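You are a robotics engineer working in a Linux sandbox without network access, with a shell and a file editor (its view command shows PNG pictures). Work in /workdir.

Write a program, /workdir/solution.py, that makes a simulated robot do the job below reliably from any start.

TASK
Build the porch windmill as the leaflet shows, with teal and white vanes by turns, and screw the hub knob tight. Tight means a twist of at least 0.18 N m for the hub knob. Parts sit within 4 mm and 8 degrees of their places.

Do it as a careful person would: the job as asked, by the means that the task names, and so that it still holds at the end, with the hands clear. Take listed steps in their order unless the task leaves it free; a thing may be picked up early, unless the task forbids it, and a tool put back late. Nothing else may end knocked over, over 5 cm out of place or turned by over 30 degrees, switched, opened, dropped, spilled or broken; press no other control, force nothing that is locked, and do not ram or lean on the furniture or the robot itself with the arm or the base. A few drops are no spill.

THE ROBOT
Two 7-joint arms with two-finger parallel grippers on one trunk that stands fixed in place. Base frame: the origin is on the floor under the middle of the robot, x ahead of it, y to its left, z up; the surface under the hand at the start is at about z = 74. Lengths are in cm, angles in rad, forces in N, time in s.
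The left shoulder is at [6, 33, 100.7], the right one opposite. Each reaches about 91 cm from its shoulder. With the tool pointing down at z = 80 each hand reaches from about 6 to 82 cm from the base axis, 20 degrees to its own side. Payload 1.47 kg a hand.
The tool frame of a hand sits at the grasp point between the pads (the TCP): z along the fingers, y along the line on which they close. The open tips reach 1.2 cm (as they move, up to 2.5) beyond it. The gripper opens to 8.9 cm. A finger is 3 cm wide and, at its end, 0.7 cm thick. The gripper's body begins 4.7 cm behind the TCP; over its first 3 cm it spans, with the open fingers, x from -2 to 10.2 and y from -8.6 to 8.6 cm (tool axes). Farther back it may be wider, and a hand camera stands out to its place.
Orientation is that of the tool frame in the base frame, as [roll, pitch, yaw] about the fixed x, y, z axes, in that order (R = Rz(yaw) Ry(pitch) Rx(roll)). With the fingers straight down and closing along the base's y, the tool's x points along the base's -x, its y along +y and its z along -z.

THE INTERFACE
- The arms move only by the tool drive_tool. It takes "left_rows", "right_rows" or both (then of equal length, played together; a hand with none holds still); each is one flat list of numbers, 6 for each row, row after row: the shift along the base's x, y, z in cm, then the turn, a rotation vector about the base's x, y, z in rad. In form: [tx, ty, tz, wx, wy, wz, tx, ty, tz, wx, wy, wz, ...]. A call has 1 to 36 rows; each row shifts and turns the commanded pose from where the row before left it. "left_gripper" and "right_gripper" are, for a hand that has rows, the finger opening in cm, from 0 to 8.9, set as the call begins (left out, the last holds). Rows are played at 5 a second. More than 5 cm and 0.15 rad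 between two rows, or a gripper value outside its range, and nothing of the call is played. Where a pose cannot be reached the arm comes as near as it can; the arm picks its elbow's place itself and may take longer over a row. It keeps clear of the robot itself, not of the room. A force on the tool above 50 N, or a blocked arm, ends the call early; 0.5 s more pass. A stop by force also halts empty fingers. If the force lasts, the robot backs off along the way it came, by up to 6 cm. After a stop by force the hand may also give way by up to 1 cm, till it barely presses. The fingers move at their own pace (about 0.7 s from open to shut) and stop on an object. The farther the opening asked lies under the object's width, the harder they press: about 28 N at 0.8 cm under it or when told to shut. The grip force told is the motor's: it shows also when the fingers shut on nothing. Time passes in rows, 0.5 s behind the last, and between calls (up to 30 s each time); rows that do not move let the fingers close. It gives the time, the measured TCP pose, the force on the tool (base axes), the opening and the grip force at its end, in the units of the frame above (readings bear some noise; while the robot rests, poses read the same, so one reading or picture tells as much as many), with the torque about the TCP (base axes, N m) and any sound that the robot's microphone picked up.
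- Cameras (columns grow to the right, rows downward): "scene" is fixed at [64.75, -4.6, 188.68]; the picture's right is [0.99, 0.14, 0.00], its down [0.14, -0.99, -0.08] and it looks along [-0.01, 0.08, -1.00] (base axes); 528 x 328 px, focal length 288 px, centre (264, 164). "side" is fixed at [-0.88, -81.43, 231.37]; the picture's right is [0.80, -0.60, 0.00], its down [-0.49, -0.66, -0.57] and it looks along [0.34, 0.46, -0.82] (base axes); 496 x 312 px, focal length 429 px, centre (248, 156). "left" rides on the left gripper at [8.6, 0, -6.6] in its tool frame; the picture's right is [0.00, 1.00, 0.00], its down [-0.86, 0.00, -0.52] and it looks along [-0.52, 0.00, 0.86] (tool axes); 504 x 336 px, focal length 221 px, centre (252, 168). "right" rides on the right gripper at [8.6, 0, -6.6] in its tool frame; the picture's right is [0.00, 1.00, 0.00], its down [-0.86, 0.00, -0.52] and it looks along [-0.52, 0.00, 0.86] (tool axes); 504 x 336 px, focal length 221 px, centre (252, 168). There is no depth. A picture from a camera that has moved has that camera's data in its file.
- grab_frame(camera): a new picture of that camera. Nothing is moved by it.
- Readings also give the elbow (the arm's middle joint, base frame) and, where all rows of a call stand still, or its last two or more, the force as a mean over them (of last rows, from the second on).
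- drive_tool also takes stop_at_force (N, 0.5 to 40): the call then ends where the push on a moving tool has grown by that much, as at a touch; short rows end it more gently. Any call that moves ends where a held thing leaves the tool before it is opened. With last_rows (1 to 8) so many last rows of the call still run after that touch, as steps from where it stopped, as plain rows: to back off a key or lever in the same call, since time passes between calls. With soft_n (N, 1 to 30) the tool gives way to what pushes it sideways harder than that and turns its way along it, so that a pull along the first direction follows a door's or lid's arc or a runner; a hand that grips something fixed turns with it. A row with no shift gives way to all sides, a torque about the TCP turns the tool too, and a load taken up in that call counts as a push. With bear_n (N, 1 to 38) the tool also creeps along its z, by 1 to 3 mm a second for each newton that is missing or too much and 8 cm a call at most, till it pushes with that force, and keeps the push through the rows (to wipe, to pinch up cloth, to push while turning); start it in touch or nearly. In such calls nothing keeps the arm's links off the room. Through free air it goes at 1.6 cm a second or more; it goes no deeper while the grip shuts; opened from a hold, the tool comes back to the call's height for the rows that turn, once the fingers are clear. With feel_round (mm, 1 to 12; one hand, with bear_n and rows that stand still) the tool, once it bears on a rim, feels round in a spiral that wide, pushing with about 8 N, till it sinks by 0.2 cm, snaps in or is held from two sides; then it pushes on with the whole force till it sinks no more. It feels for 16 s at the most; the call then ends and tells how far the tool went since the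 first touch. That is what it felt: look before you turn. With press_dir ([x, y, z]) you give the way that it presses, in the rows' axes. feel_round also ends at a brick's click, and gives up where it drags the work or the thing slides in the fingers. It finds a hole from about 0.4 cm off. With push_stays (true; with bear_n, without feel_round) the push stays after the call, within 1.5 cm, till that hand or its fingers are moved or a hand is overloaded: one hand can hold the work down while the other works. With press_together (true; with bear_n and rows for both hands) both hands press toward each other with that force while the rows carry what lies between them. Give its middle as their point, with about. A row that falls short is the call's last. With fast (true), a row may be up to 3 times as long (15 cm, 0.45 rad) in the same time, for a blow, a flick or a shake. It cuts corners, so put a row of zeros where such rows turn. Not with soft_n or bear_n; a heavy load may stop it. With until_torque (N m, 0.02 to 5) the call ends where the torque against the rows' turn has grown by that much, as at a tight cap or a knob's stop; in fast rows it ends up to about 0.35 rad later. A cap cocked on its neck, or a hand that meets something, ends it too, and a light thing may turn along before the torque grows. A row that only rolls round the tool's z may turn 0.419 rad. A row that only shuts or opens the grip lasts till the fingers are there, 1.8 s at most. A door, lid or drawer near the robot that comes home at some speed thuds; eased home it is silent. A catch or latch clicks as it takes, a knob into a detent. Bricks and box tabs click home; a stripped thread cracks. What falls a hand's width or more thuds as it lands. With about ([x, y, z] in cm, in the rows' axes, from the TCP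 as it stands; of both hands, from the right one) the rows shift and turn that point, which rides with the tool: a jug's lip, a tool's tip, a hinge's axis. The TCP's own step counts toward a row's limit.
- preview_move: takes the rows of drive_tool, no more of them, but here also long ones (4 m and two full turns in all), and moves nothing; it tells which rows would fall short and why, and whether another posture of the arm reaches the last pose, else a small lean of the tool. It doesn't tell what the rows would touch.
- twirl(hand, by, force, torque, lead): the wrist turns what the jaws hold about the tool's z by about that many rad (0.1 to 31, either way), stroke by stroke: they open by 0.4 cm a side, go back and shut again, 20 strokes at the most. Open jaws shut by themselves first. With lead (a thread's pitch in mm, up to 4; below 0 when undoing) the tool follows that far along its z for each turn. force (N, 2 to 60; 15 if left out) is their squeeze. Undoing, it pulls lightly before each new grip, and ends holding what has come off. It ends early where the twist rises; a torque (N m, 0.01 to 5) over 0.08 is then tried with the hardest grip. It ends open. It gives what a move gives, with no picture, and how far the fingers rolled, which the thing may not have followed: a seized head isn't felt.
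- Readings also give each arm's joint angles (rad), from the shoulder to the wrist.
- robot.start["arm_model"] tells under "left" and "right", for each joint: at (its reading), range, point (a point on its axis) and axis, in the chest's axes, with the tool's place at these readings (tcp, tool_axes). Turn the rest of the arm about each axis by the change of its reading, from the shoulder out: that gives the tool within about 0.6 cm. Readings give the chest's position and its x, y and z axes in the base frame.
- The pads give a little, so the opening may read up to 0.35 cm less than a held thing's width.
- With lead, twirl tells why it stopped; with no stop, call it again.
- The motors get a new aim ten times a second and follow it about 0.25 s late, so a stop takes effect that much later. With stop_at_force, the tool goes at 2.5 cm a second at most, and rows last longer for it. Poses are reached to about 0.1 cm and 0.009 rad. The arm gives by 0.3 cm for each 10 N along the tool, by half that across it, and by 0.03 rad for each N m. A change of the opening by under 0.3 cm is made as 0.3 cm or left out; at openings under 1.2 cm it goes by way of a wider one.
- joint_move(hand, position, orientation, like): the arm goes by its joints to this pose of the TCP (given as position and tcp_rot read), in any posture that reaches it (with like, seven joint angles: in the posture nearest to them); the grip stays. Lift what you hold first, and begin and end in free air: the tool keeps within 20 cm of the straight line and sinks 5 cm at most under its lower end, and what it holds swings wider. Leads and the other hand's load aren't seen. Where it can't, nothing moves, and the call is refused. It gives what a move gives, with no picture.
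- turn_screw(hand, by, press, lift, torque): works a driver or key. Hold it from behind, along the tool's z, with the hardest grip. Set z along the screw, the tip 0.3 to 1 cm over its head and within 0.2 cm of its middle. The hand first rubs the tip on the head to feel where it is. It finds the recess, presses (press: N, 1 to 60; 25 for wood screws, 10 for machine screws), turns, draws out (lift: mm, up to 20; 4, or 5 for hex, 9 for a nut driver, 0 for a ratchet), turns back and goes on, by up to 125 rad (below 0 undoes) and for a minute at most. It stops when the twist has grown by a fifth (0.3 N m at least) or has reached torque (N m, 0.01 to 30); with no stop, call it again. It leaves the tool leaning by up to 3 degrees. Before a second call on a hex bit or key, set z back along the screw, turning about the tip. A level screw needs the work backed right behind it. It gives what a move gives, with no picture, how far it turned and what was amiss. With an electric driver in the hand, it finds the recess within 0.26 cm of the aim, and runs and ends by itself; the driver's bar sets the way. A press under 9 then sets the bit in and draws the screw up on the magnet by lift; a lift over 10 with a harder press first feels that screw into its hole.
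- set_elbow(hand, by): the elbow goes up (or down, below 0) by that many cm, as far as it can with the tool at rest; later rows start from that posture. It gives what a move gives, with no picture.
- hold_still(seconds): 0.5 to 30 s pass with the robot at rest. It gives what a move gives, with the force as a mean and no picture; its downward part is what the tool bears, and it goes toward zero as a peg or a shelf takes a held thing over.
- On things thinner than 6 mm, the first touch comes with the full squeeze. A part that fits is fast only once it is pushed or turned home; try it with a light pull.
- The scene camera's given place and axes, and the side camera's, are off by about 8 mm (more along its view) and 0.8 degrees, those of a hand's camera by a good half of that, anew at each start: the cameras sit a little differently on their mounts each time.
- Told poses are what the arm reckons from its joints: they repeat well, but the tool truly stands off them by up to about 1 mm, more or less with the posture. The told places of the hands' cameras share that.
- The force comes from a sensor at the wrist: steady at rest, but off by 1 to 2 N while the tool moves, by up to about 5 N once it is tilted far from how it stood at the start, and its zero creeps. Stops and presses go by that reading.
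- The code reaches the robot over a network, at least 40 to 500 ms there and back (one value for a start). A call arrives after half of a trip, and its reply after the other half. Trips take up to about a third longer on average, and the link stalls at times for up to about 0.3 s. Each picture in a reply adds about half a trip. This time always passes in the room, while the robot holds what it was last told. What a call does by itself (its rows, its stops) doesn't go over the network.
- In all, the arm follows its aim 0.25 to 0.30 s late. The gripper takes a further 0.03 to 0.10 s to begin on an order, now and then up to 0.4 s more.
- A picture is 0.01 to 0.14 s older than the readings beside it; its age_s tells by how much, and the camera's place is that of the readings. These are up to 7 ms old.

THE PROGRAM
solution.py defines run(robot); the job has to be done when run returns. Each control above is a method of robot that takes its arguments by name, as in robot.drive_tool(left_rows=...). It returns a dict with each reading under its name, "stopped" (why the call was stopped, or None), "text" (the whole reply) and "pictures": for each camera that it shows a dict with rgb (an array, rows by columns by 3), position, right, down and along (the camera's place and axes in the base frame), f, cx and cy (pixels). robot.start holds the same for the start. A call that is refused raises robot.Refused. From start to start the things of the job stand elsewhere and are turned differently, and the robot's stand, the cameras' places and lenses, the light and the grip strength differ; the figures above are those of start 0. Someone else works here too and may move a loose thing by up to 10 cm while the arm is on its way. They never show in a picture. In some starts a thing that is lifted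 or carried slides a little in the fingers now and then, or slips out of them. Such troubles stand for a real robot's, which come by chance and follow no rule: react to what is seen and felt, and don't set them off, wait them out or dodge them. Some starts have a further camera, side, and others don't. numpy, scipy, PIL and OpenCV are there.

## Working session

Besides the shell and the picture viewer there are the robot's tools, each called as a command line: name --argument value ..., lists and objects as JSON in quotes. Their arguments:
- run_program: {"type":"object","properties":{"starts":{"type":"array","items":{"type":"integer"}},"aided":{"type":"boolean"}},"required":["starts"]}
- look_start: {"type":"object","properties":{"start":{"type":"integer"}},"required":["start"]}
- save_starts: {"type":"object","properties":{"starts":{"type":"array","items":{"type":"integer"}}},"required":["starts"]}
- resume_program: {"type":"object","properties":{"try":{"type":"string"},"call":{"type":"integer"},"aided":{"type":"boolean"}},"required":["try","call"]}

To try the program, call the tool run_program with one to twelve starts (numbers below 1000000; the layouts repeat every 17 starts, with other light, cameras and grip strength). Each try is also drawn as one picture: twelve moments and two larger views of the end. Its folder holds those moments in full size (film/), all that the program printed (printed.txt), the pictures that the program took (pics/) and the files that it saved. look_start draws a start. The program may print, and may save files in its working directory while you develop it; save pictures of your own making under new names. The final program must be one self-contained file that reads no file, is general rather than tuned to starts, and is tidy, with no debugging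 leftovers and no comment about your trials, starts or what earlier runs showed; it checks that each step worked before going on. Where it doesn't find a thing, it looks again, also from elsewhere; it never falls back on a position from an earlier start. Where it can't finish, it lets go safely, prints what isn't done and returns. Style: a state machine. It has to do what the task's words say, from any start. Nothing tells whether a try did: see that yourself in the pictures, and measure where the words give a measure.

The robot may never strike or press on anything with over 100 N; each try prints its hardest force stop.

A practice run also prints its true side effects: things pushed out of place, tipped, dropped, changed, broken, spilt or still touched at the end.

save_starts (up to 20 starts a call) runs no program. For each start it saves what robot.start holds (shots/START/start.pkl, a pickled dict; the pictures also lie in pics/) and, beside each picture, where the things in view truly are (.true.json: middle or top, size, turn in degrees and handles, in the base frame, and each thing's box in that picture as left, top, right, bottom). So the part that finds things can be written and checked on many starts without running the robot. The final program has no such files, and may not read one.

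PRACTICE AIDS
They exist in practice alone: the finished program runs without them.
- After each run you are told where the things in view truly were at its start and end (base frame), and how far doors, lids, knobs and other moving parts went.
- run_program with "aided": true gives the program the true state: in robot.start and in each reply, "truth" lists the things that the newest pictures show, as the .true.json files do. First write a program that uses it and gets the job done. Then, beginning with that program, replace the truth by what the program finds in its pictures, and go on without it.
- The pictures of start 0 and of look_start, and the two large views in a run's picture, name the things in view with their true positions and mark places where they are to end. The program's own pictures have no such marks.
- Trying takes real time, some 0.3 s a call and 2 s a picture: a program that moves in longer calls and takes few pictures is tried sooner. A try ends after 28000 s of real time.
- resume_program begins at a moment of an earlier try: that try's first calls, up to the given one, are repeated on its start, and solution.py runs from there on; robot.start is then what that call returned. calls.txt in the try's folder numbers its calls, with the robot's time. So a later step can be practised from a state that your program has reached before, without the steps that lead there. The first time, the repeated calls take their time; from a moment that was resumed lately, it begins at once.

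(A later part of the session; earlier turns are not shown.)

```bash
cd /workdir && cat dev/i_job.py
```

```text
# ---------------------------------------------------------------- the job

STEPS = [TEAL] * 4 + [WHITE] * 4 + [HOOP, DISC, STAR, KNOB]
SURVEY_SPOTS = [(66, 48), (46, 42), (58, 26), (66, 8)]
SEARCH_SPOTS = [(x, y) for x in (52, 70, 38) for y in (0, -22, 22, -44, 44, -64, 62)]
STEADY, SLIPPED = (0.3, 0.15, 0.06, 0.006, 0.006, 0.04), (0.8, 0.2, 0.5, 0.12, 0.25, 0.15)
PITCH, TIGHT, WELL_TIGHT = 0.125, 0.21, 0.27
MOST_TRIES, MOST_MISSES = 12, 8


class Builder:
    """The state machine. Each state is a method that gives the next state, or None at the end."""

    def __init__(self, robot):
        self.rig = Rig(robot)
        self.hands = [Hand(self.rig, "left"), Hand(self.rig, "right")]
        self.hand = self.table = self.part = self.pick = self.view = self.hold = self.seat = self.way = None
        self.failed_picks, self.searches, self.doubts = [], [], []
        self.tries, self.misses, self.stuck = 0, 0, False
        self.turned = self.twist = self.free_push = self.free_twist = 0.0

    def run(self):
        state = self.survey
        while state:
            note("==", state.__name__, self.rig.readings["time_s"])  # dev
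            try:
                state = state()
            except Setback as setback:
                print(f"setback: {setback}")
                note("SETBACK", setback)  # dev
                self.tries += 1
                endings = {self.give_up: self.withdraw, self.withdraw: self.report}
                state = endings.get(state, self.recover if self.tries < MOST_TRIES else self.give_up)

    # Helpers of the states.

    @property
    def missing(self):
        """The kinds of the parts still to be fitted, in the leaflet's order."""
        steps = list(STEPS)
        for part in self.table.fitted if self.table else ():
            steps.remove(part.kind)
        return steps

    @property
    def kind(self):
        return self.missing[0]

    def go(self, hand, goal, grip=None):
        """Bring one hand to a pose, the other one being out of its way."""
        for other in self.hands:
            if other is not hand:
                other.park()
        self.hand = hand
        load = None if self.hold is None else carry(self.hold, self.kind.shape.edges[::8, 0])
        way = None if load is None else low_way(self.table, hand, goal, load)
        if load is not None: note("way", way and np.round([p[2, 3] for p in way[::3]], 1))  # dev
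        hand.travel(goal, grip, way)

    def look_down(self, spot, distance, hands=None, yaws=(0.0, 0.7, -0.7, 1.4, -1.4)):
        """A picture from straight above a spot, or from as near to that as a hand gets."""
        spot = np.array([spot[0], spot[1], BOARD_LEVEL + distance])
        hands = sorted(hands or self.hands, key=lambda hand: np.linalg.norm(hand.kinematics.shoulder - spot))
        for short in (0, 4, 8, 14):
            for hand in hands:
                for yaw in yaws:
                    axes = tool_axes(math.pi + yaw, -0.54)
                    eye = spot + short * unit((hand.kinematics.shoulder - spot) * [1, 1, 0])
                    pose = frame(axes, np.minimum(eye, [82, np.inf, np.inf]) - axes @ MOUNT[:3, 3])
                    if hand.reaches(pose):
                        self.go(hand, pose, WIDE_OPEN)
                        return hand.look()
        raise Setback("no hand can look at that spot")

    def in_hand(self):
        return self.hold is not None and abs(self.hand.opening - self.pick.width) < 0.25 * self.pick.width + 0.2

    def measure_hold(self, view, screens=()):
        """See how the part sits in the fingers; tells whether it is seen there at all."""
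        pose, tips = view.tool @ self.hold, view.tool @ frame(None, 2 * Z)
        steady = self.kind.fit(Guess(pose, STEADY, tips), [view], screens, 7)
        fits = [(self.kind.match(each, [view], screens) + bonus, each) for each, bonus in ((pose, 0.07), (steady, 0.05))]
        for swivel in (0.0, 0.2, -0.2, 0.5, -0.5) if self.kind is not KNOB else ():
            if max(match for match, _ in fits) < 0.8 or not swivel:
                start = twisted(tips, [0, 0, 0, 0, swivel, 0]) @ inverse(tips) @ pose
                slipped = self.kind.fit(Guess(start, SLIPPED, tips), [view], screens, 14)
                fits.append((self.kind.match(slipped, [view], screens) - 0.1 * abs(swivel), slipped))
        match, seen = max(fits, key=lambda fit: fit[0])
        note("hold", tw(pose, seen), np.array([fit[0] for fit in fits]), self.hand.opening); draw(view, self.kind, seen)  # dev
        if match > 0.35:
            self.hold = inverse(view.tool) @ seen
        return match > 0.35

    def settle(self):
        """The state that follows where the chosen part lies in its place or hangs in its keyhole, else None."""
        table, part = self.table, self.part
        self.seat, miss = table.nearest_seat(part)
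        if part.kind is not KNOB and in_place(part.kind, miss):
            table.loose = [other for other in table.loose if other is not part]
            table.fitted.append(Part(part.kind, self.seat))
            self.part, self.tries, self.failed_picks, self.searches = None, 0, [], []
            return self.review if self.kind is HOOP else self.select
        if part.kind in VANES and np.linalg.norm(miss[:2]) < 0.5 and miss[2] < 1.6 and self.tries % 4 < 3:
            return self.press
        return None

    def let_go(self, slack):
        self.hand.grip(self.hand.opening + slack)
        self.hold = None

    # Finding.

    def survey(self):
        """Look over the whole table, and learn from the back and the fingers how the cameras sit."""
        views = []
        for hand in self.hands:
            own = [self.look_down((x, y * hand.side), 33, [hand], (0.0,)) for x, y in SURVEY_SPOTS]
            find_fingers(own)
            views += own
        for _, spot, yaw in BACK.sightings(views, BOARD_LEVEL, 0.2, 1):
            back = calibrate(views, BACK.shape, flat_pose([*spot[:2], BOARD_LEVEL], wrap(yaw, EIGHTH)))
            close = [self.look_down(back[:3, 3], 25, [hand], (-1.5 * hand.side, -0.8 * hand.side)) for hand in self.hands[::-1]]
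            back = calibrate(views + close, BACK.shape, back)
            note("cal", back[:3, 3], [tw(np.eye(4), h.camera.correction) for h in self.hands], [round(agreement(BACK.shape, back, [v]), 2) for v in close])  # dev
            if all(stands_still(back, view) for view in [own[-1], *close]):
                self.table = Table(views, flat_pose(back[:3, 3], wrap(yaw_of(back), EIGHTH)))
                self.rig.height = self.table.level + STUD_TOP + 8.0
                note("parts", [(p.kind.name, np.round(p.middle, 1).tolist(), round(math.degrees(tilt_of(p.pose)))) for p in self.table.loose]); keep(self.table)  # dev
                return self.select
        raise Setback("the windmill's back was not found")

    def select(self):
        """Choose the next part in the leaflet's order: of several alike, one that is in the way, or the easiest."""
        if self.tries >= MOST_TRIES:
            return self.give_up
        table, last = self.table, self.part
        parts = [part for part in table.loose if part.kind is self.kind]
        if not parts:
            return self.search

        def cost(part):
            pick = choose_pick(table, self.hands, part, self.failed_picks)
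            nearness = 0.5 * np.linalg.norm(part.middle - last.middle) if last else 0.0
            return (pick.cost if pick else 40) + nearness - 50 * table.in_the_way(part)

        self.part = min(parts, key=cost)
        if table.in_the_way(self.part):
            margin = 2.0 if self.stuck and self.part.lowest < table.level + 0.4 else -SWEEP
        else:
            margin = 0.4 if self.kind in VANES else -SWEEP
        self.way, self.stuck = table.way_to_room(self.hands, margin), False
        return self.shift if self.way.any() and self.tries % 4 < 3 else self.inspect

    def review(self):
        """Look down on the windmill: where it stands, what lies round it, and that no vane has left it."""
        table = self.table
        view = self.look_down(table.back[:3, 3], 28)
        if not table.measure(view):
            raise Setback("the windmill is not seen where it stood")
        note("review", np.array(table.shows_in_place(view)))  # dev
        if HOOP in self.missing:
            table.fitted = [part for part, match in zip(table.fitted, table.shows_in_place(view)) if match > 0.25]
        table.update([view])
        return self.select

    def shift(self):
        """Slide the windmill to where it has room and the hands reach it."""
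        self.tries += 1
        table, before = self.table, self.table.back
        _, hand, tool, _, opening = choose_drag(table, self.hands, self.way)
        self.go(hand, backed_off(tool), WIDE_OPEN)
        if table.measure(hand.look()) and alike(before, table.back, 0.5):
            if not hand.glide(tool, 0.5, grip=opening, stop_at_force=5):
                hand.grip(0.0)
                hand.glide(shifted(tool, self.way), 0.5, stop_at_force=10)
                table.back = shifted(table.back, (hand.pose - tool)[:3, 3] * [1, 1, 0])
                hand.grip(opening)
            hand.glide(backed_off(hand.aim), 2.0)
        note("shifted", self.way, table.back[:3, 3])  # dev
        return self.review

    def search(self):
        """Look from further places for a part that is not where it was last seen, the nearest first."""
        if not self.searches:
            last = self.hand.aim[:2, 3]
            self.searches = [last] + sorted(SEARCH_SPOTS, key=lambda spot: np.linalg.norm(spot - last))
            self.tries += 3
        while self.searches and not any(part.kind is self.kind for part in self.table.loose):
            self.table.update([self.look_down(self.searches.pop(0), 30)])
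        return self.select

    def inspect(self):
        """Look down on the chosen part and its neighbours as they lie now, and plan the grasp."""
        last = self.part.middle
        self.table.loose.remove(self.part)
        self.view = self.look_down(last - 2 * X, 24)
        self.table.update([self.view])
        near = [part for part in self.table.loose if part.kind is self.kind and np.linalg.norm(part.middle - last) < 14]
        if not near:
            note("not there", last)  # dev
            self.tries += 1
            return self.select
        self.part = min(near, key=lambda part: np.linalg.norm(part.middle - last))
        note(self.kind.name, self.part.middle, "moved", self.part.middle - last, "match", self.part.match, "tilt", math.degrees(tilt_of(self.part.pose))); draw(self.view, self.kind, self.part.pose)  # dev
        return self.settle() or self.approach

    # Taking.

    def approach(self):
        """Stand the hand off the part and measure it from there, till plan and picture agree."""
        views, part = [self.view], self.part
        for _ in range(3):
            pick = choose_pick(self.table, self.hands, part, self.failed_picks)
            if pick is None:
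                break
            self.go(pick.hand, backed_off(pick.tool), min(WIDE_OPEN, pick.opening + 3))
            views.append(pick.hand.look())
            planned = part.pose
            part.pose, part.match = refine(part, views, self.table.floors)
            change = twist_between(planned, part.pose)
            note("pick", pick.hand.name, "cost %.1f" % pick.cost, "open %.1f" % pick.opening, tw(planned @ frame(tool_axes(0)), pick.tool), "change", tw(planned, part.pose), part.match); draw(views[-1], self.kind, part.pose)  # dev
            if part.kind.match(part.pose, views[-1:]) < 0.4:
                break
            self.pick = choose_pick(self.table, [pick.hand], part, self.failed_picks, pick.tool)
            if self.pick and self.pick.cost < pick.cost + 2:
                return self.grasp
        self.tries, self.stuck = self.tries + 1, True
        return self.select

    def grasp(self):
        """Go down round the part, see that it is still there, shut the fingers and lift it."""
        hand, pick, part = self.hand, self.pick, self.part
        hand.glide(backed_off(pick.tool, 4.0), grip=pick.opening)
        stopped = hand.glide(pick.tool, 0.5, 2, stop_at_force=5)
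        view = hand.look()
        there = part.kind.match(part.kind.fit(Guess(part.pose, (0.15, 0.15, 0.1, 0.02, 0.02, 0.02)), [view], reach=4), [view])
        note("down", stopped, hand.pose[:3, 3] - pick.tool[:3, 3], hand.push, there); draw(view, self.kind, part.pose)  # dev
        if np.linalg.norm(hand.pose[:3, 3] - pick.tool[:3, 3]) < 0.35 and there > 0.3:
            hand.grip(0.0)
            self.hold = inverse(view.tool) @ part.pose
            if self.in_hand():
                self.table.loose.remove(part)
                if part.kind is KNOB and np.linalg.norm((part.middle - self.table.back[:3, 3])[:2]) < 0.4:
                    self.free_push = hand.push
                    return self.engage
                slide = self.table.way_out(part)
                if slide.any():
                    note("slide", slide)  # dev
                    hand.glide(shifted(hand.aim, slide + 0.1 * Z), 0.5, stop_at_force=8)
                hand.rise(3.0, step=1.0)
                return self.weigh_up
            note("bad width", hand.opening)  # dev
            self.let_go(pick.opening - hand.opening)
        hand.glide(backed_off(pick.tool), 2.0)
        self.failed_picks.append(pick.tool)
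        self.tries, self.stuck = self.tries + 1, True
        return self.select

    def weigh_up(self):
        """See how the lifted part is held, and whether it can go straight to a seat."""
        self.misses = 0
        self.hand.rise(0.0, rest=1)
        seen = self.in_hand() and self.measure_hold(self.hand.look())
        if not self.in_hand():
            return self.recover
        self.seat = choose_seat(self.table, self.hand, self.kind, self.hold, self.pick.width) if seen else None
        return self.stage if self.seat is None else self.hover

    def stage(self):
        """Set the part down on a free spot, to be taken again with a better hold or by the other hand."""
        self.tries += 1
        hand, kind = self.hand, self.kind
        tool = choose_stage(self.table, self.hands, hand, kind, self.hold, self.pick.width)
        if tool is None:
            tool = self.pick.tool
        self.go(hand, shifted(tool, 4 * Z))
        before = self.hold
        if self.in_hand() and self.measure_hold(hand.look()) and np.abs(twist_between(before, self.hold)[3:]).max() > 0.15:
            return self.stage if self.tries < MOST_TRIES else self.give_up
        if not self.in_hand():
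            return self.recover
        lowest = [Part(kind, tool @ hold).lowest for hold in (before, self.hold)]
        stopped = hand.glide(shifted(tool, (lowest[0] - lowest[1]) * Z), 0.4, stop_at_force=4)
        self.table.loose.append(Part(kind, hand.pose @ self.hold))
        note("staged", self.table.loose[-1].middle, math.degrees(tilt_of(self.table.loose[-1].pose)), stopped, hand.push)  # dev
        self.let_go(1.0)
        hand.rise(4.0, step=1.5)
        return self.review

    # Fitting.

    def hover(self):
        """Hold the part over its seat, and measure both in one picture."""
        hand, table = self.hand, self.table
        goal = table.back @ hovering(self.kind, self.seat) @ inverse(self.hold)
        if self.misses:
            hand.move_to_height(goal[2, 3], step=1.5, rest=2)
        else:
            self.go(hand, goal)
        if not self.in_hand():
            return self.recover
        view = hand.look()
        if not self.measure_hold(view, table.screens) or self.misses >= MOST_MISSES:
            return self.stage
        before = table.back
        if not table.measure(view, [(self.kind.shape, view.tool @ self.hold)]) or not alike(before, table.back, 1.5):
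            return self.stage
        goal = table.back @ self.seat @ inverse(self.hold)
        if not can_fit(self.kind, self.hold, self.pick.width) or hand.kinematics.spare_reach(goal) < 0.3:
            return self.stage
        return self.lower

    def lower(self):
        """Bring the part straight down into its keyhole or onto the stud; where it meets a rim, go up again."""
        hand, kind = self.hand, self.kind
        goal = self.table.back @ self.seat @ nudge(self.misses) @ inverse(self.hold)
        rim = HUB_TOP - WHEEL_TOP if kind in VANES else STUD_TOP - self.seat[2, 3]
        end = rim - entry_depth(self.hold) if kind in VANES else 0.05 if kind is not KNOB else -0.35
        hand.glide(shifted(goal, (hand.aim[2, 3] - goal[2, 3]) * Z))
        self.free_push = hand.push
        stopped = hand.glide(shifted(goal, (rim + 0.4) * Z), 0.5, 1, stop_at_force=5)
        if not stopped:
            note("homing", (hand.pose - hand.aim)[:3, 3])  # dev
            hand.home_in()
            note("homed", (hand.pose - hand.aim)[:3, 3])  # dev
            stopped = hand.glide(shifted(goal, end * Z), 0.15 if kind in (*VANES, KNOB) else 0.25, 1, stop_at_force=5)
        above = hand.pose[2, 3] - goal[2, 3]
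        note("lowered", "above %.2f end %.2f" % (above, end), hand.reading("ft_force"), (stopped or "")[:70], "off", tw(self.table.back @ self.seat, hand.look().tool @ self.hold), self.misses, kind.name, hand.name)  # dev
        if not self.in_hand():
            return self.verify
        if kind is KNOB:
            if abs(above) < 0.3 and (stopped or hand.push > self.free_push + 1.5):
                return self.engage
        elif above < end + (0.2 if kind in VANES else 0.35):
            return self.verify
        elif kind not in VANES and above < rim + 0.2:
            return self.ease
        self.misses += 1
        return self.hover

    def ease(self):
        """Where the part catches on the stud, lift it a little and set it down anew till it sinks."""
        hand, seat = self.hand, self.table.back @ self.seat
        home = (seat @ inverse(self.hold))[2, 3]
        caught = hand.pose[2, 3] - home
        for count in range(1, 15):
            tool = seat @ nudge(count) @ inverse(self.hold)
            lifted = shifted(hand.aim, (home + caught + 0.3 - hand.aim[2, 3]) * Z)
            hand.follow([lifted] + [shifted(tool, (caught + by) * Z) for by in (0.3, 0.3, 0.1, -0.15, -0.4)])
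            note("ease", count, hand.pose[2, 3] - home - caught, hand.reading("ft_force"))  # dev
            if hand.pose[2, 3] < home + caught - 0.25:
                hand.glide(shifted(tool, 0.05 * Z), 0.25, 1, stop_at_force=5)
                caught = hand.pose[2, 3] - home
            if caught < 0.4 or not self.in_hand():
                return self.verify
        self.misses += 2
        return self.hover

    def verify(self):
        """Let go, and see from above that the part lies in its place."""
        hand, kind, table = self.hand, self.kind, self.table
        if self.hold is not None:
            hand.grip(self.pick.width + (0.6 if kind in VANES else 1.2))
            hand.rise(0.0, rest=2)
            self.hold = None
        hand.rise(2.5, step=1.0)
        hand.glide(hand.above(hand.aim, 2.5), 3.0, 3, 6.0 if kind in VANES else WIDE_OPEN)
        view = hand.look()
        table.measure(view, [(kind.shape, table.back @ self.seat)])
        seat = table.back @ self.seat
        pose, match = locate_near(kind, seat, view, table.screens)
        note("seated", tw(seat, pose), match, truth(hand, kind)); draw(view, kind, pose)  # dev
        self.tries += 1
        self.part = Part(kind, pose, match)
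        table.loose.append(self.part)
        return match > 0.45 and self.settle() or self.review

    def press(self):
        """Push a vane that hangs in its keyhole home with the tips of the shut fingers."""
        self.table.loose.remove(self.part)
        tips = (0.6, 0, HUB_TOP - WHEEL_TOP - 0.3)
        for lean in (0.0, 0.12, 0.24):
            tool = pinch(self.table.back @ self.seat @ flat_pose(tips, math.pi), 0.0, -lean, (0, 0, 0))
            if self.hand.reaches(shifted(tool, 7 * Z), tool):
                self.go(self.hand, shifted(tool, 7 * Z), 0.0)
                self.hand.glide(tool, 0.3, stop_at_force=8)
                break
        return self.verify

    # Screwing the knob on.

    def stroke(self, press, **options):
        """Turn the knob clockwise as far as the wrist safely goes, bearing down so that the back stays put."""
        hand = self.hand
        angle, before = -WOUND_BACK - hand.roll, hand.roll
        if angle < 0.1:
            return None
        hand.rise(-press, step=0.3)
        stopped = hand.revolve(self.table.back[:3, 3], -angle, 0.2, PITCH * angle / (2 * math.pi), **options)
        self.turned += hand.roll - before
        note("stroke", "%.2f turns" % (self.turned / 6.283), hand.reading("ft_force"), hand.twist, hand.pose[2, 3], (stopped or "")[:70])  # dev
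        if not stopped:
            hand.rise(press, step=0.5)
        return stopped

    def regrip(self, roll):
        """Let go of the knob, wind the wrist back to this roll, and take the knob again on its axis."""
        hand, centre = self.hand, self.table.back[:3, 3]
        hand.grip(self.pick.width + 1.3)
        note("drift", hand.aim[:3, 3] - hand.pose[:3, 3], hand.reading("ft_force"))  # dev
        hand.aim = shifted(hand.aim, (hand.pose[2, 3] - hand.aim[2, 3]) * Z)
        sunk = min(PITCH * self.turned / (2 * math.pi), 0.62)
        height = centre[2] + SEAT_HEIGHTS[KNOB] - sunk + 0.7 + finger_length(self.pick.width)
        hand.glide(frame(tool_axes(yaw_of(hand.aim) + math.pi), [*centre[:2], height]))
        if abs(hand.roll - roll) > 0.05:
            hand.revolve(centre, hand.roll - roll, 0.4)
        hand.home_in()
        self.free_twist = hand.twist
        hand.grip(0.0)
        return self.in_hand()

    def engage(self):
        """Give the knob its first turn, and try with a light pull that the thread has taken."""
        hand = self.hand
        hand.move_to_height(hand.pose[2, 3])
        self.turned = 0.0
        self.stroke(0.4, until_torque=0.15)
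        hand.move_to_height(hand.pose[2, 3] + 0.35, step=0.12, rest=3)
        pull = self.free_push - hand.push
        note("pull", pull, truth(hand, KNOB))  # dev
        if pull > 1.0:
            hand.rise(-0.35, step=0.2)
            return self.run_down
        hand.rise(1.5, step=0.5)
        hand.revolve(self.table.back[:3, 3], hand.roll - WOUND_BACK, 0.4)
        self.turned, self.misses = 0.0, self.misses + 1
        self.seat = choose_seat(self.table, hand, KNOB, self.hold, self.pick.width)
        return self.stage if self.seat is None else self.hover

    def run_down(self):
        """Turn the knob down stroke by stroke till it meets the star."""
        while self.turned < 16 * math.pi:
            if not self.regrip(WOUND_BACK):
                return self.recover
            if self.stroke(0.5, until_torque=0.13):
                return self.tighten
        return self.check

    def tighten(self):
        """Go on in small steps, reading the twist at rest, till it is well over what the job asks."""
        hand = self.hand
        for press in (0.45, 0.7, 0.3):
            if not self.regrip(min(hand.roll, 0.0)):
                return self.recover
            hand.rise(-press, step=0.3)
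            twists, floor = [0.0], hand.pose[2, 3] - 0.45
            while len(twists) < 22 and np.mean(twists[-2:]) < WELL_TIGHT and hand.pose[2, 3] > floor:
                hand.revolve(self.table.back[:3, 3], -0.05, 0.05)
                twists.append(hand.twist - self.free_twist)
            peak = np.convolve(twists, [0.5, 0.5]).max()
            note("tighten", "zero %.3f" % self.free_twist, np.array(twists), hand.push, "peak %.3f" % peak, truth(hand, KNOB), truth(hand, BACK), truth(hand, STAR))  # dev
            self.twist = max(self.twist, peak)
            hand.move_to_height(hand.pose[2, 3], step=0.3, grip=self.pick.width + 1.3)
            if peak < 0.1:
                self.turned += 1.0
                return self.run_down
            if self.twist > WELL_TIGHT - 0.025:
                break
        return self.check

    # Ending, and going on after trouble.

    def check(self):
        """Take the hand off the knob, and see from above that the knob and the star are in their places."""
        hand, table = self.hand, self.table
        self.let_go(0.5)
        hand.rise(5.0, step=1.5, grip=WIDE_OPEN)
        star, knob = table.fitted[-1], Part(KNOB, flat_pose((SEAT_HEIGHTS[STAR] + 0.9) * Z, 0.0))
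        view = self.look_down(table.back[:3, 3] + 4 * X, 24, [hand])
        table.measure(view, [(KNOB.shape, table.back @ knob.pose)])
        for part, others in ((star, [(KNOB.shape, table.back @ knob.pose)]), (knob, [])):
            pose, match = locate_near(part.kind, table.back @ part.pose, view, others)
            note("check", tw(table.back @ part.pose, pose), match); draw(view, part.kind, pose)  # dev
            if match < 0.4 or not in_place(part.kind, twist_between(table.back @ part.pose, pose), 1.5):
                self.doubts.append(f"the {part.kind.name} is not seen in its place")
        table.fitted.append(knob)
        return self.withdraw

    def recover(self):
        """Get the hand clear; a part that it still holds is set down, one that it lost is looked for."""
        if self.table is None:
            return self.survey if self.tries < 4 else self.withdraw
        self.hand.aim = self.hand.pose
        if self.turned:
            self.let_go(1.3)
        self.hand.rise(3.0, step=1.0)
        if self.in_hand():
            return self.stage
        note("LOST" if self.hold is not None else "recover", self.hand.pose[:3, 3])  # dev
        self.hold, self.turned, self.searches = None, 0.0, []
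        self.tries += 1
        self.table.update([self.look_down(self.hand.aim[:2, 3], 30)])
        return self.review

    def give_up(self):
        """Lower a part that is still held till it touches, and let it go there."""
        if self.in_hand():
            self.hand.aim = self.hand.pose
            self.hand.move_to_height(self.table.level, step=0.5, stop_at_force=4)
            self.let_go(1.3)
        return self.withdraw

    def withdraw(self):
        """Put both hands out of the way."""
        for hand in sorted(self.hands, key=lambda hand: hand is not self.hand):
            hand.park()
        return self.report

    def report(self):
        """Tell what is done and what is not."""
        if self.missing:
            self.doubts.append("not fitted: " + ", ".join(kind.name for kind in self.missing))
        if self.twist < TIGHT:
            self.doubts.append("the hub knob is not known to be tight")
        print("; ".join(self.doubts) or f"the windmill is built; the knob took {self.twist:.2f} N m")
        return None


def run(robot):
    Builder(robot).run()
```

```bash
cd /workdir && cat dev/a_base.py dev/b_shape.py dev/d_kin.py dev/e_hand.py
```

```text
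import collections
import functools
import math

import cv2
import numpy as np
from scipy.spatial.transform import Rotation

X, Y, Z = np.eye(3)


def unit(v):
    v = np.asarray(v, float)
    return v / (np.linalg.norm(v, axis=-1, keepdims=True) + 1e-12)


def turn(vector):
    """The rotation matrix of a rotation vector."""
    return cv2.Rodrigues(np.asarray(vector, float).reshape(3, 1))[0]


def turn_vector(matrix):
    return Rotation.from_matrix(matrix).as_rotvec()


def frame(rotation=None, origin=(0, 0, 0)):
    pose = np.eye(4)
    if rotation is not None:
        pose[:3, :3] = rotation
    pose[:3, 3] = origin
    return pose


def squared_up(pose):
    """A pose with the rounding errors taken out of its rotation."""
    return frame(Rotation.from_matrix(pose[:3, :3]).as_matrix(), pose[:3, 3])


def inverse(pose):
    return frame(pose[:3, :3].T, -pose[:3, :3].T @ pose[:3, 3])


def carry(pose, points):
    return np.asarray(points, float) @ pose[:3, :3].T + pose[:3, 3]


def shifted(pose, by):
    return frame(pose[:3, :3], pose[:3, 3] + by)


def flat_pose(origin, yaw):
    return frame(turn(yaw * Z), origin)


def yaw_of(pose):
    return math.atan2(pose[1, 0], pose[0, 0])


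def tilt_of(pose):
    return math.acos(min(1.0, max(-1.0, pose[2, 2])))


def wrap(angle, period=2 * math.pi):
    return (angle + period / 2) % period - period / 2


def heading(angle):
    return np.array([math.cos(angle), math.sin(angle), 0.0])


def tool_axes(yaw, lean=0.0):
    """Fingers down, the camera looking toward yaw, the tips leaning that way by lean."""
    return turn(yaw * Z) @ turn(-lean * Y) @ np.diag([-1.0, 1.0, -1.0])


# ---------------------------------------------------------------- shapes

BEECH, PAINT, WALNUT, RED, DARK = range(5)
# For each material, a mix of red, green and blue that is greater on the part than beside it:
# at its outline, and where a lit face meets a side wall.
OUTLINE_MIX = np.array([[1, 0, 0], [0, 0, 1], [1, 0, 0], [1, -1, 0], [-0.4, -0.6, 0]], np.float32)
CREASE_MIX = np.array([[1, 0, 0], [0, 0, 1], [1, 0, 0], [1, -1, 0], [0.6, 0.6, 0.6]], np.float32)


def arc(radius, start=0.0, end=2 * math.pi, centre=(0.0, 0.0), count=24):
    """Points along a circle; a whole circle does not repeat its first point."""
    angles = np.linspace(start, end, count, endpoint=abs(end - start) < 6.28)
    return np.array(centre) + radius * np.c_[np.cos(angles), np.sin(angles)]


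def box(x0, x1, y0, y1):
    (x0, x1), (y0, y1) = sorted((x0, x1)), sorted((y0, y1))
    return np.array([[x0, y0], [x1, y0], [x1, y1], [x0, y1]], float)


def spun(outline, angle):
    return np.asarray(outline) @ turn(angle * Z)[:2, :2].T


def raised(outline, z):
    return np.c_[outline, np.full(len(outline), z)]


def pieces(length, spacing):
    count = max(1, int(round(length / spacing)))
    return (np.arange(count) + 0.5) / count


class Shape:
    """A rigid thing made of prisms: points on its edges, its top faces, and convex solids."""

    def __init__(self):
        self.edges = np.zeros((0, 4, 3))  # point, its face's normal, the way out of that face, next face's normal
        self.stuff = np.zeros(0, int)
        self.tops = []
        self.solids = []
        self.corners = np.zeros((0, 3))

    def prism(self, outline, z0, z1, stuff, spacing, holes=(), place=np.eye(4), taper=1.0, foot=True, solid=True):
        """Outlines run anticlockwise. Without foot the prism stands on another and shows no lower edge."""
        loops = [np.asarray(outline, float)] + [np.asarray(hole, float)[::-1] for hole in holes]
        rows = []
        for loop in loops:
            low, high = raised(loop, z0), raised(loop * taper, z1)
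            runs = np.roll(low, -1, 0) - low
            outs, walls = np.cross(unit(runs), Z), unit(np.cross(runs, high - low))
            for index, (run, out, wall) in enumerate(zip(runs, outs, walls)):
                after, up = (index + 1) % len(loop), np.cross(wall, unit(run))
                for part in pieces(np.linalg.norm(run), spacing):
                    top, bottom = high[index] + part * taper * run, low[index] + part * run
                    rows += [(top, Z, out, wall), (top, wall, up, Z)]
                    rows += [(bottom, -Z, out, wall), (bottom, wall, -up, -Z)] if foot else []
                for corner, way, beside in ((index, -unit(run), index - 1), (after, unit(run), after)):
                    for part in pieces(z1 - z0, 1.5 * spacing):
                        rows.append((low[corner] + part * (high[corner] - low[corner]), wall, way, walls[beside]))
        rows = np.array(rows) @ place[:3, :3].T
        rows[:, 0] += place[:3, 3]
        self.edges = np.concatenate([self.edges, rows])
        self.stuff = np.r_[self.stuff, np.full(len(rows), stuff)]
        self.tops.append((stuff, [carry(place, raised(loop, z1)) for loop in loops]))
        self.corners = np.r_[self.corners, carry(place, np.r_[raised(loops[0], z0), raised(loops[0] * taper, z1)])]
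        return self.block(loops[0] * taper, z0, z1, place) if solid else self

    def block(self, outline, z0, z1, place=np.eye(4)):
        """Add a solid over a convex outline."""
        low = raised(outline[::max(1, len(outline) // 12)], z0)
        normals = np.r_[np.cross(unit(np.roll(low, -1, 0) - low), Z), [Z, -Z]] @ place[:3, :3].T
        points = carry(place, np.r_[low, [z1 * Z, z0 * Z]])
        self.solids.append(np.c_[normals, np.sum(normals * points, 1)])
        return self

    def hides(self, pose, eye, points, margin):
        """Which points the shape, grown by the margin, hides from the eye."""
        local = inverse(pose)
        eye, points = carry(local, eye), carry(local, points)
        hidden = np.zeros(len(points), bool)
        for planes in self.solids:
            room = planes[:, 3] + margin - planes[:, :3] @ eye
            rate = (points - eye) @ planes[:, :3].T
            meets = room / np.where(np.abs(rate) < 1e-9, 1e-9, rate)
            enters = np.where(rate <= -1e-9, meets, 0.0).max(1)
            leaves = np.where(rate > -1e-9, meets, 1.0).min(1)
            hidden |= enters < np.minimum(leaves, 1.0)
        return hidden


EIGHTH = math.pi / 4
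BOARD_LEVEL, BOARD_THICKNESS, SWEEP = 75.0, 0.9, 14.3
WHEEL_TOP, HUB_TOP, HUB_RADIUS, STUD_TOP, KEYHOLE_RADIUS = 0.8, 2.6, 4.4, 7.6, 2.6


def windows(outer, inner, half_spoke, first):
    """The eight openings between a wheel's spokes."""
    far, near = math.asin(half_spoke / outer), math.asin(half_spoke / inner)
    window = np.r_[arc(outer, far, EIGHTH - far, count=7), arc(inner, EIGHTH - near, near, count=4)]
    return [spun(window, first + k * EIGHTH) for k in range(8)]


def back_shape():
    """The wooden wheel with its slotted hub and stud; a keyhole opens along x."""
    mouth, throat = math.asin(0.4 / HUB_RADIUS), math.asin(0.4 / 0.66)
    sector = np.r_[arc(0.66, -throat, throat - 2 * math.pi, (KEYHOLE_RADIUS, 0), 11),
                   arc(HUB_RADIUS, mouth, EIGHTH - mouth, count=6)]
    shape = Shape().prism(arc(10.99, count=96), 0, WHEEL_TOP, WALNUT, 0.6, windows(9.58, 4.1, 0.61, 0), solid=False)
    shape.prism(np.concatenate([spun(sector, k * EIGHTH) for k in range(8)]), WHEEL_TOP, HUB_TOP, WALNUT, 0.3,
                foot=False, solid=False)
    return shape.block(arc(HUB_RADIUS), 0, HUB_TOP).block(arc(0.45), HUB_TOP, STUD_TOP)


def vane_shape():
    """A vane from the foot of its bulb outward along x: bulb, neck, shank and pitched blade."""
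    throat = math.asin(0.355 / 0.6)
    root = np.r_[arc(0.6, throat, 2 * math.pi - throat, count=18), [[2.2, -0.355], [2.2, 0.355]]]
    blade = [[4.4, -1.71], [11.08, -3.4], [11.59, 0], [11.08, 3.4], [4.4, 1.71]]
    shape = Shape().prism(root, 0, 1.66, BEECH, 0.18, solid=False)
    shape.block(arc(0.6), 0, 1.66).block(box(0, 2.1, -0.355, 0.355), 0, 1.66)
    shape.prism(box(2.07, 4.35, -0.635, 0.635), 0, 1.66, PAINT, 0.18)
    return shape.prism(blade, -0.4, 0, PAINT, 0.3, place=frame(turn(0.337 * X), [0, 0, 1.55]))


def hoop_shape():
    """The spoked hoop; x lies midway between two spokes."""
    shape = Shape().prism(arc(9.28, count=72), 0.8, 1.2, DARK, 0.7, windows(8.68, 3.0, 0.21, EIGHTH / 2), solid=False)
    shape.prism(arc(4.39, count=48), 0, 0.8, DARK, 0.5)
    return shape.prism(arc(1.8, count=36), 1.2, 2.4, DARK, 0.3, [arc(0.45, count=20)], foot=False)


def disc_shape():
    return Shape().prism(arc(2.9, count=72), 0, 1.0, PAINT, 0.3, [arc(0.45, count=20)])


def star_shape():
    """The star, with a point along x."""
    outline = [(1.57 if k % 2 else 2.93) * heading(k * math.pi / 5)[:2] for k in range(10)]
    shape = Shape().prism(outline, 0, 0.9, RED, 0.2, [arc(0.44, count=20)], solid=False)
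    for k in range(5):
        shape.block(spun([[0, 0], outline[-1], outline[0], outline[1]], 0.4 * math.pi * k), 0, 0.9)
    return shape


def knob_shape():
    """The knob: a collar with its bore, a twelve-sided head with a corner along x, and a bevelled top."""
    shape = Shape().prism(arc(0.8, count=24), 0, 0.75, DARK, 0.2)
    shape.prism(arc(0.42, count=24)[::-1], 0, 0.3, BEECH, 0.2, solid=False)
    shape.prism(arc(1.31, count=12), 0.75, 1.8, DARK, 0.15)
    return shape.prism(arc(1.29, count=36), 1.8, 2.12, DARK, 0.2, taper=0.83, foot=False)


FINGER_HALF, PAD_HALF, WIDE_OPEN = 1.58, 1.45, 8.9


def tip_reach(opening):
    """How far the finger tips stand beyond the TCP; their links swing them out as they shut."""
    return math.sqrt(5.5 ** 2 - (opening / 2 - 0.9) ** 2) - 3.12


def finger_length(opening):
    """How far beyond the TCP the fingers make contact."""
    return tip_reach(opening) + 0.15


def finger_blocks(opening):
    """The fingers in the tool frame, as (x half-width, y from, y to, z from, z to) on one side."""
    tip, inner = tip_reach(opening), opening / 2
    return [(PAD_HALF, inner, inner + 0.18, tip - 4.9, tip),
            (FINGER_HALF, inner + 0.18, inner + 0.7, tip - 4.7, tip - 0.08),
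            (0.8, inner + 0.7, inner + 1.39, tip - 4.7, tip - 1.05),
            (1.9, inner + 0.1, inner + 2.2, tip - 7.0, tip - 4.6),
            (1.9, inner + 0.1, inner + 3.6, tip - 10.0, tip - 6.2)]


@functools.lru_cache(64)
def finger_shape(opening):
    shape = Shape()
    for index, (half, y0, y1, z0, z1) in enumerate(finger_blocks(opening)):
        for side in (1, -1):
            outline = box(-half, half, side * y0, side * y1)
            if index < 2:
                shape.prism(outline, z1 - (3.8, 1.7)[index], z1, DARK, 0.15, foot=False, solid=False)
            shape.block(outline, z0, z1)
    return shape


# ---------------------------------------------------------------- arms and hands

class Kinematics:
    """The joints of one arm: what it can reach, and in which posture."""

    def __init__(self, start, hand):
        model = start["arm_model"][hand]
        chest = squared_up(frame(np.array(start["chest axes"], float).T, start["chest position"]))
        self.at = np.array(model["at"])
        self.low, self.high = np.array(model["range"]).T
        self.points = carry(chest, model["point"])
        self.axes = unit(np.array(model["axis"]) @ chest[:3, :3].T)
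        self.tool = chest @ squared_up(frame(np.array(model["tool_axes"]).T, model["tcp"]))
        self.shoulder = self.points[1]
        elbow, wrist = self.points[3], self.points[5]
        self.span = np.linalg.norm(elbow - self.shoulder) + np.linalg.norm(wrist - elbow)
        local = carry(inverse(self.tool), wrist)
        self.wrist_back, self.wrist_aside = -local[2], math.hypot(local[0], local[1])
        self.sense = math.copysign(1.0, self.axes[0][2])
        self.roll_sense = math.copysign(1.0, self.axes[6] @ self.tool[:3, 2])

    def forward(self, joints):
        """The tool's pose, and a point and the direction of each joint's axis."""
        pose, points, axes = np.eye(4), [], []
        for point, axis, angle in zip(self.points, self.axes, joints - self.at):
            points.append(carry(pose, point))
            axes.append(pose[:3, :3] @ axis)
            rotation = turn(axis * angle)
            pose = pose @ frame(rotation, point - rotation @ point)
        return pose @ self.tool, np.array(points), np.array(axes)

    def spare_reach(self, pose):
        """How much farther the arm could stretch at this pose of the tool."""
        away = pose[:3, 3] - self.wrist_back * pose[:3, 2] - self.shoulder
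        along = away @ pose[:3, 2]
        across = math.sqrt(max(away @ away - along * along, 0.0))
        return self.span - math.hypot(along, across - self.wrist_aside)

    def solve(self, pose, seed):
        """Joints that reach the pose with the elbow up and off their stops, or None."""
        joints = np.clip(seed, self.low + 0.1, self.high - 0.1)
        upright = np.array([0, 0, 1.0, 0, 0.5, 0, 0])
        for step in range(40):
            tool, points, axes = self.forward(joints)
            error = np.r_[(pose[:3, 3] - tool[:3, 3]) / 30, turn_vector(pose[:3, :3] @ tool[:3, :3].T)]
            jacobian = np.vstack([np.cross(axes, tool[:3, 3] - points).T / 30, axes.T])
            over = joints - np.clip(joints, self.low + 0.2, self.high - 0.2)
            over[3] = min(joints[3] - 0.5, 0.0) + max(over[3], 0.0)
            weight = 1e-4 * (upright + 60.0 * (over != 0))
            pull = 1e-4 * (upright * joints + 60.0 * over)
            damping = 0.1 * (error @ error) + 2e-4
            change = np.linalg.solve(jacobian.T @ jacobian + np.diag(weight + damping), jacobian.T @ error - pull)
            joints = joints + change * min(1.0, 0.5 / (np.abs(change).max() + 1e-9))
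            if np.abs(change).max() < 2e-3:
                break
        inside = np.all(joints > self.low + 0.04) and np.all(joints < self.high - 0.04)
        return joints if inside and np.abs(error).max() < 8e-3 else None

    def seed(self, pose):
        """Rough joints for a pose: the arm points toward it and the last joint makes up the turn."""
        away = pose[:3, 3] - self.wrist_back * pose[:3, 2] - self.shoulder
        joints = np.array([self.sense * math.atan2(away[1], away[0]), 0.4, 0, 1.6, 0, 1.1, 0])
        tool = self.forward(joints)[0]
        joints[6] = self.roll_sense * math.atan2(pose[:3, 0] @ tool[:3, 1], pose[:3, 0] @ tool[:3, 0])
        return joints

    def rough_roll(self, pose):
        return self.roll_sense * self.seed(pose)[6]

    def passes(self, poses, joints):
        """Whether the arm gets through the poses from these joints without swinging its elbow far out."""
        for pose in poses:
            joints = self.solve(pose, joints) if self.spare_reach(pose) > 0.15 else None
            if joints is None or abs(joints[2]) > 1.25:
                return False
        return True

    def postures(self, pose):
        """The good postures for a pose; near the last joint's stop there is one on either side."""
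        if self.spare_reach(pose) < 0.15:
            return []
        *seed, roll = self.seed(pose)
        rolls = [roll] + ([roll - math.copysign(2 * math.pi, roll)] if abs(roll) > 2.7 else [])
        found = [self.solve(pose, np.r_[seed, angle]) for angle in rolls]
        return sorted((joints for joints in found if joints is not None), key=lambda joints: abs(joints[2]))


class Setback(Exception):
    """A step did not go as planned; the job is taken up again from a fresh look."""


class Rig:
    """The robot, its newest readings, and the height at which its hands pass over everything."""

    def __init__(self, robot):
        self.robot, self.readings = robot, robot.start
        self.height = BOARD_LEVEL + 17

    def call(self, control, **arguments):
        """Work a control; gives why it was stopped or refused, or None."""
        try:
            self.readings = getattr(self.robot, control)(**arguments)
        except self.robot.Refused as refusal:
            return f"{control} was refused: {refusal}"
        return self.readings["stopped"]


class Hand:
    """One arm with its gripper and camera. Its aim is the commanded pose, from which rows go on."""

    def __init__(self, rig, name):
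        self.rig, self.name = rig, name
        self.kinematics = Kinematics(rig.robot.start, name)
        self.side = math.copysign(1.0, self.kinematics.shoulder[1])
        self.camera = Camera()
        self.aim = self.pose
        self.parked = False
        self.barred = []

    def reading(self, key):
        return np.array(self.rig.readings[f"{self.name}_{key}"], float)

    @property
    def pose(self):
        return frame(Rotation.from_euler("xyz", self.reading("tcp_rot")).as_matrix(), self.reading("position"))

    @property
    def opening(self):
        return float(self.reading("opening"))

    @property
    def push(self):
        return float(self.reading("ft_force")[2])

    @property
    def twist(self):
        """The torque against a clockwise turn, seen from above."""
        return float(self.reading("wrist_torque")[2])

    @property
    def roll(self):
        """The last joint's angle, counted about the tool's z."""
        return self.kinematics.roll_sense * self.reading("joint angles")[6]

    def reaches(self, goal, *onward):
        """Whether the hand can travel to a goal, which it has not lately failed to do, and go on to further poses."""
        if any(self.rig.readings["time_s"] < until and alike(goal, pose, 3.0) for pose, until in self.barred):
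            return False
        return (all(self.kinematics.spare_reach(pose) > 0.4 for pose in (goal, *onward))
                and all(self.kinematics.postures(pose) for pose in (goal, *onward, self.above(goal))))

    def look(self):
        picture = self.rig.robot.grab_frame(camera=self.name)["pictures"][self.name]
        return View(picture, self.camera, self.opening, self.reading("position"))

    def follow(self, poses, grip=None, **options):
        """Pass through poses, one a row; gives why the move was stopped, or None."""
        if grip is not None:
            options[f"{self.name}_gripper"] = float(np.clip(grip, 0, WIDE_OPEN))
        for first in range(0, len(poses), 36):
            path = [self.aim, *poses[first:first + 36]]
            rows = [np.r_[b[:3, 3] - a[:3, 3], turn_vector(b[:3, :3] @ a[:3, :3].T)] for a, b in zip(path, path[1:])]
            stopped = self.rig.call("drive_tool", **{f"{self.name}_rows": np.ravel(rows).tolist()}, **options)
            self.aim = self.pose if stopped else path[-1]
            if stopped and "row's line" in stopped:
                way = unit(path[-1][:3, 3] - path[0][:3, 3])
                self.aim = shifted(path[-1], way * (way @ (self.aim[:3, 3] - path[-1][:3, 3])))
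            if stopped:
                return stopped
        return None

    def glide(self, goal, step=4.0, rest=0, grip=None, **options):
        """Go straight to a pose and rest there for some rows; gives why the move was stopped, or None."""
        shift, spin = goal[:3, 3] - self.aim[:3, 3], turn_vector(goal[:3, :3] @ self.aim[:3, :3].T)
        count = max(1, math.ceil(max(np.linalg.norm(shift) / step, np.linalg.norm(spin) / 0.13)))
        poses = [frame(turn(part * spin) @ self.aim[:3, :3], self.aim[:3, 3] + part * shift)
                 for part in np.arange(1, count + 1) / count]
        return self.follow(poses + [goal] * rest, grip, **options)

    def rise(self, by, **options):
        return self.glide(shifted(self.aim, by * Z), **options)

    def move_to_height(self, height, **options):
        return self.rise(height - self.aim[2, 3], **options)

    def home_in(self):
        """Correct the aim where the arm has come to rest beside it."""
        goal = self.aim
        for allowed in (0.035, 0.05, 0.07):
            off = (self.pose - goal)[:3, 3] * [1, 1, 0]
            if np.linalg.norm(off) > allowed:
                self.aim = shifted(goal, 0.8 * off)
                self.glide(goal, rest=1)

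    def revolve(self, centre, angle, step, sink=0.0, **options):
        """Turn about an upright axis through the centre, anticlockwise from above."""
        count = math.ceil(abs(angle) / step)
        turns = [flat_pose(centre - part * sink * Z, part * angle) for part in np.arange(1, count + 1) / count]
        return self.follow([pose @ shifted(self.aim, -centre) for pose in turns], **options)

    def grip(self, opening):
        self.follow([self.aim] * 2, opening)

    def above(self, pose, under=0.0):
        """The pose raised to the travel height or so far under it, and drawn inward if it is out of reach there."""
        pose = shifted(pose, max(0.0, self.rig.height - under - pose[2, 3]) * Z)
        inward = unit((self.kinematics.shoulder - pose[:3, 3]) * [1, 1, 0])
        for _ in range(60):
            if self.kinematics.spare_reach(pose) < 0.6:
                pose = shifted(pose, 0.25 * inward)
        return pose

    def swing(self, goal, final):
        """Go by the joints to a pose, in the posture from which the final pose is reached."""
        wanted = (self.kinematics.postures(final) or [np.zeros(7)])[0]
        postures = sorted(self.kinematics.postures(goal), key=lambda joints: np.abs(joints - wanted).max())
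        like = {"like": postures[0].tolist()} if postures else {}
        stopped = self.rig.call("joint_move", hand=self.name, position=goal[:3, 3].tolist(), **like,
                                orientation=Rotation.from_matrix(goal[:3, :3]).as_euler("xyz").tolist())
        self.aim = self.pose if stopped else goal
        return stopped

    def travel(self, goal, grip=None, way=None):
        """Along a way, or else up to the travel height and across; then down to the goal, to rest there."""
        self.parked = False
        if way:
            stopped = self.glide(way[0], 2.0) or self.follow(way[1:])
        else:
            stopped = self.aim[2, 3] < self.rig.height - 1 and self.glide(self.above(self.aim))
            stopped = stopped or self.swing(self.above(goal), goal)
        stopped = stopped or self.glide(goal, 3.0, 2, grip)
        miss = twist_between(goal, self.pose)
        if not stopped and (np.linalg.norm(miss[:3]) > 0.6 or np.linalg.norm(miss[3:]) > 0.04):
            stopped = "it fell short"
        if stopped:
            if "left the tool" not in stopped:
                self.barred.append((goal, self.rig.readings["time_s"] + 150))
            raise Setback(f"the {self.name} hand did not get to its goal: {stopped}")

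    def park(self):
        if not self.parked:
            self.travel(frame(tool_axes(math.pi), [38, 52 * self.side, self.rig.height + 8]))
            self.parked = True
```

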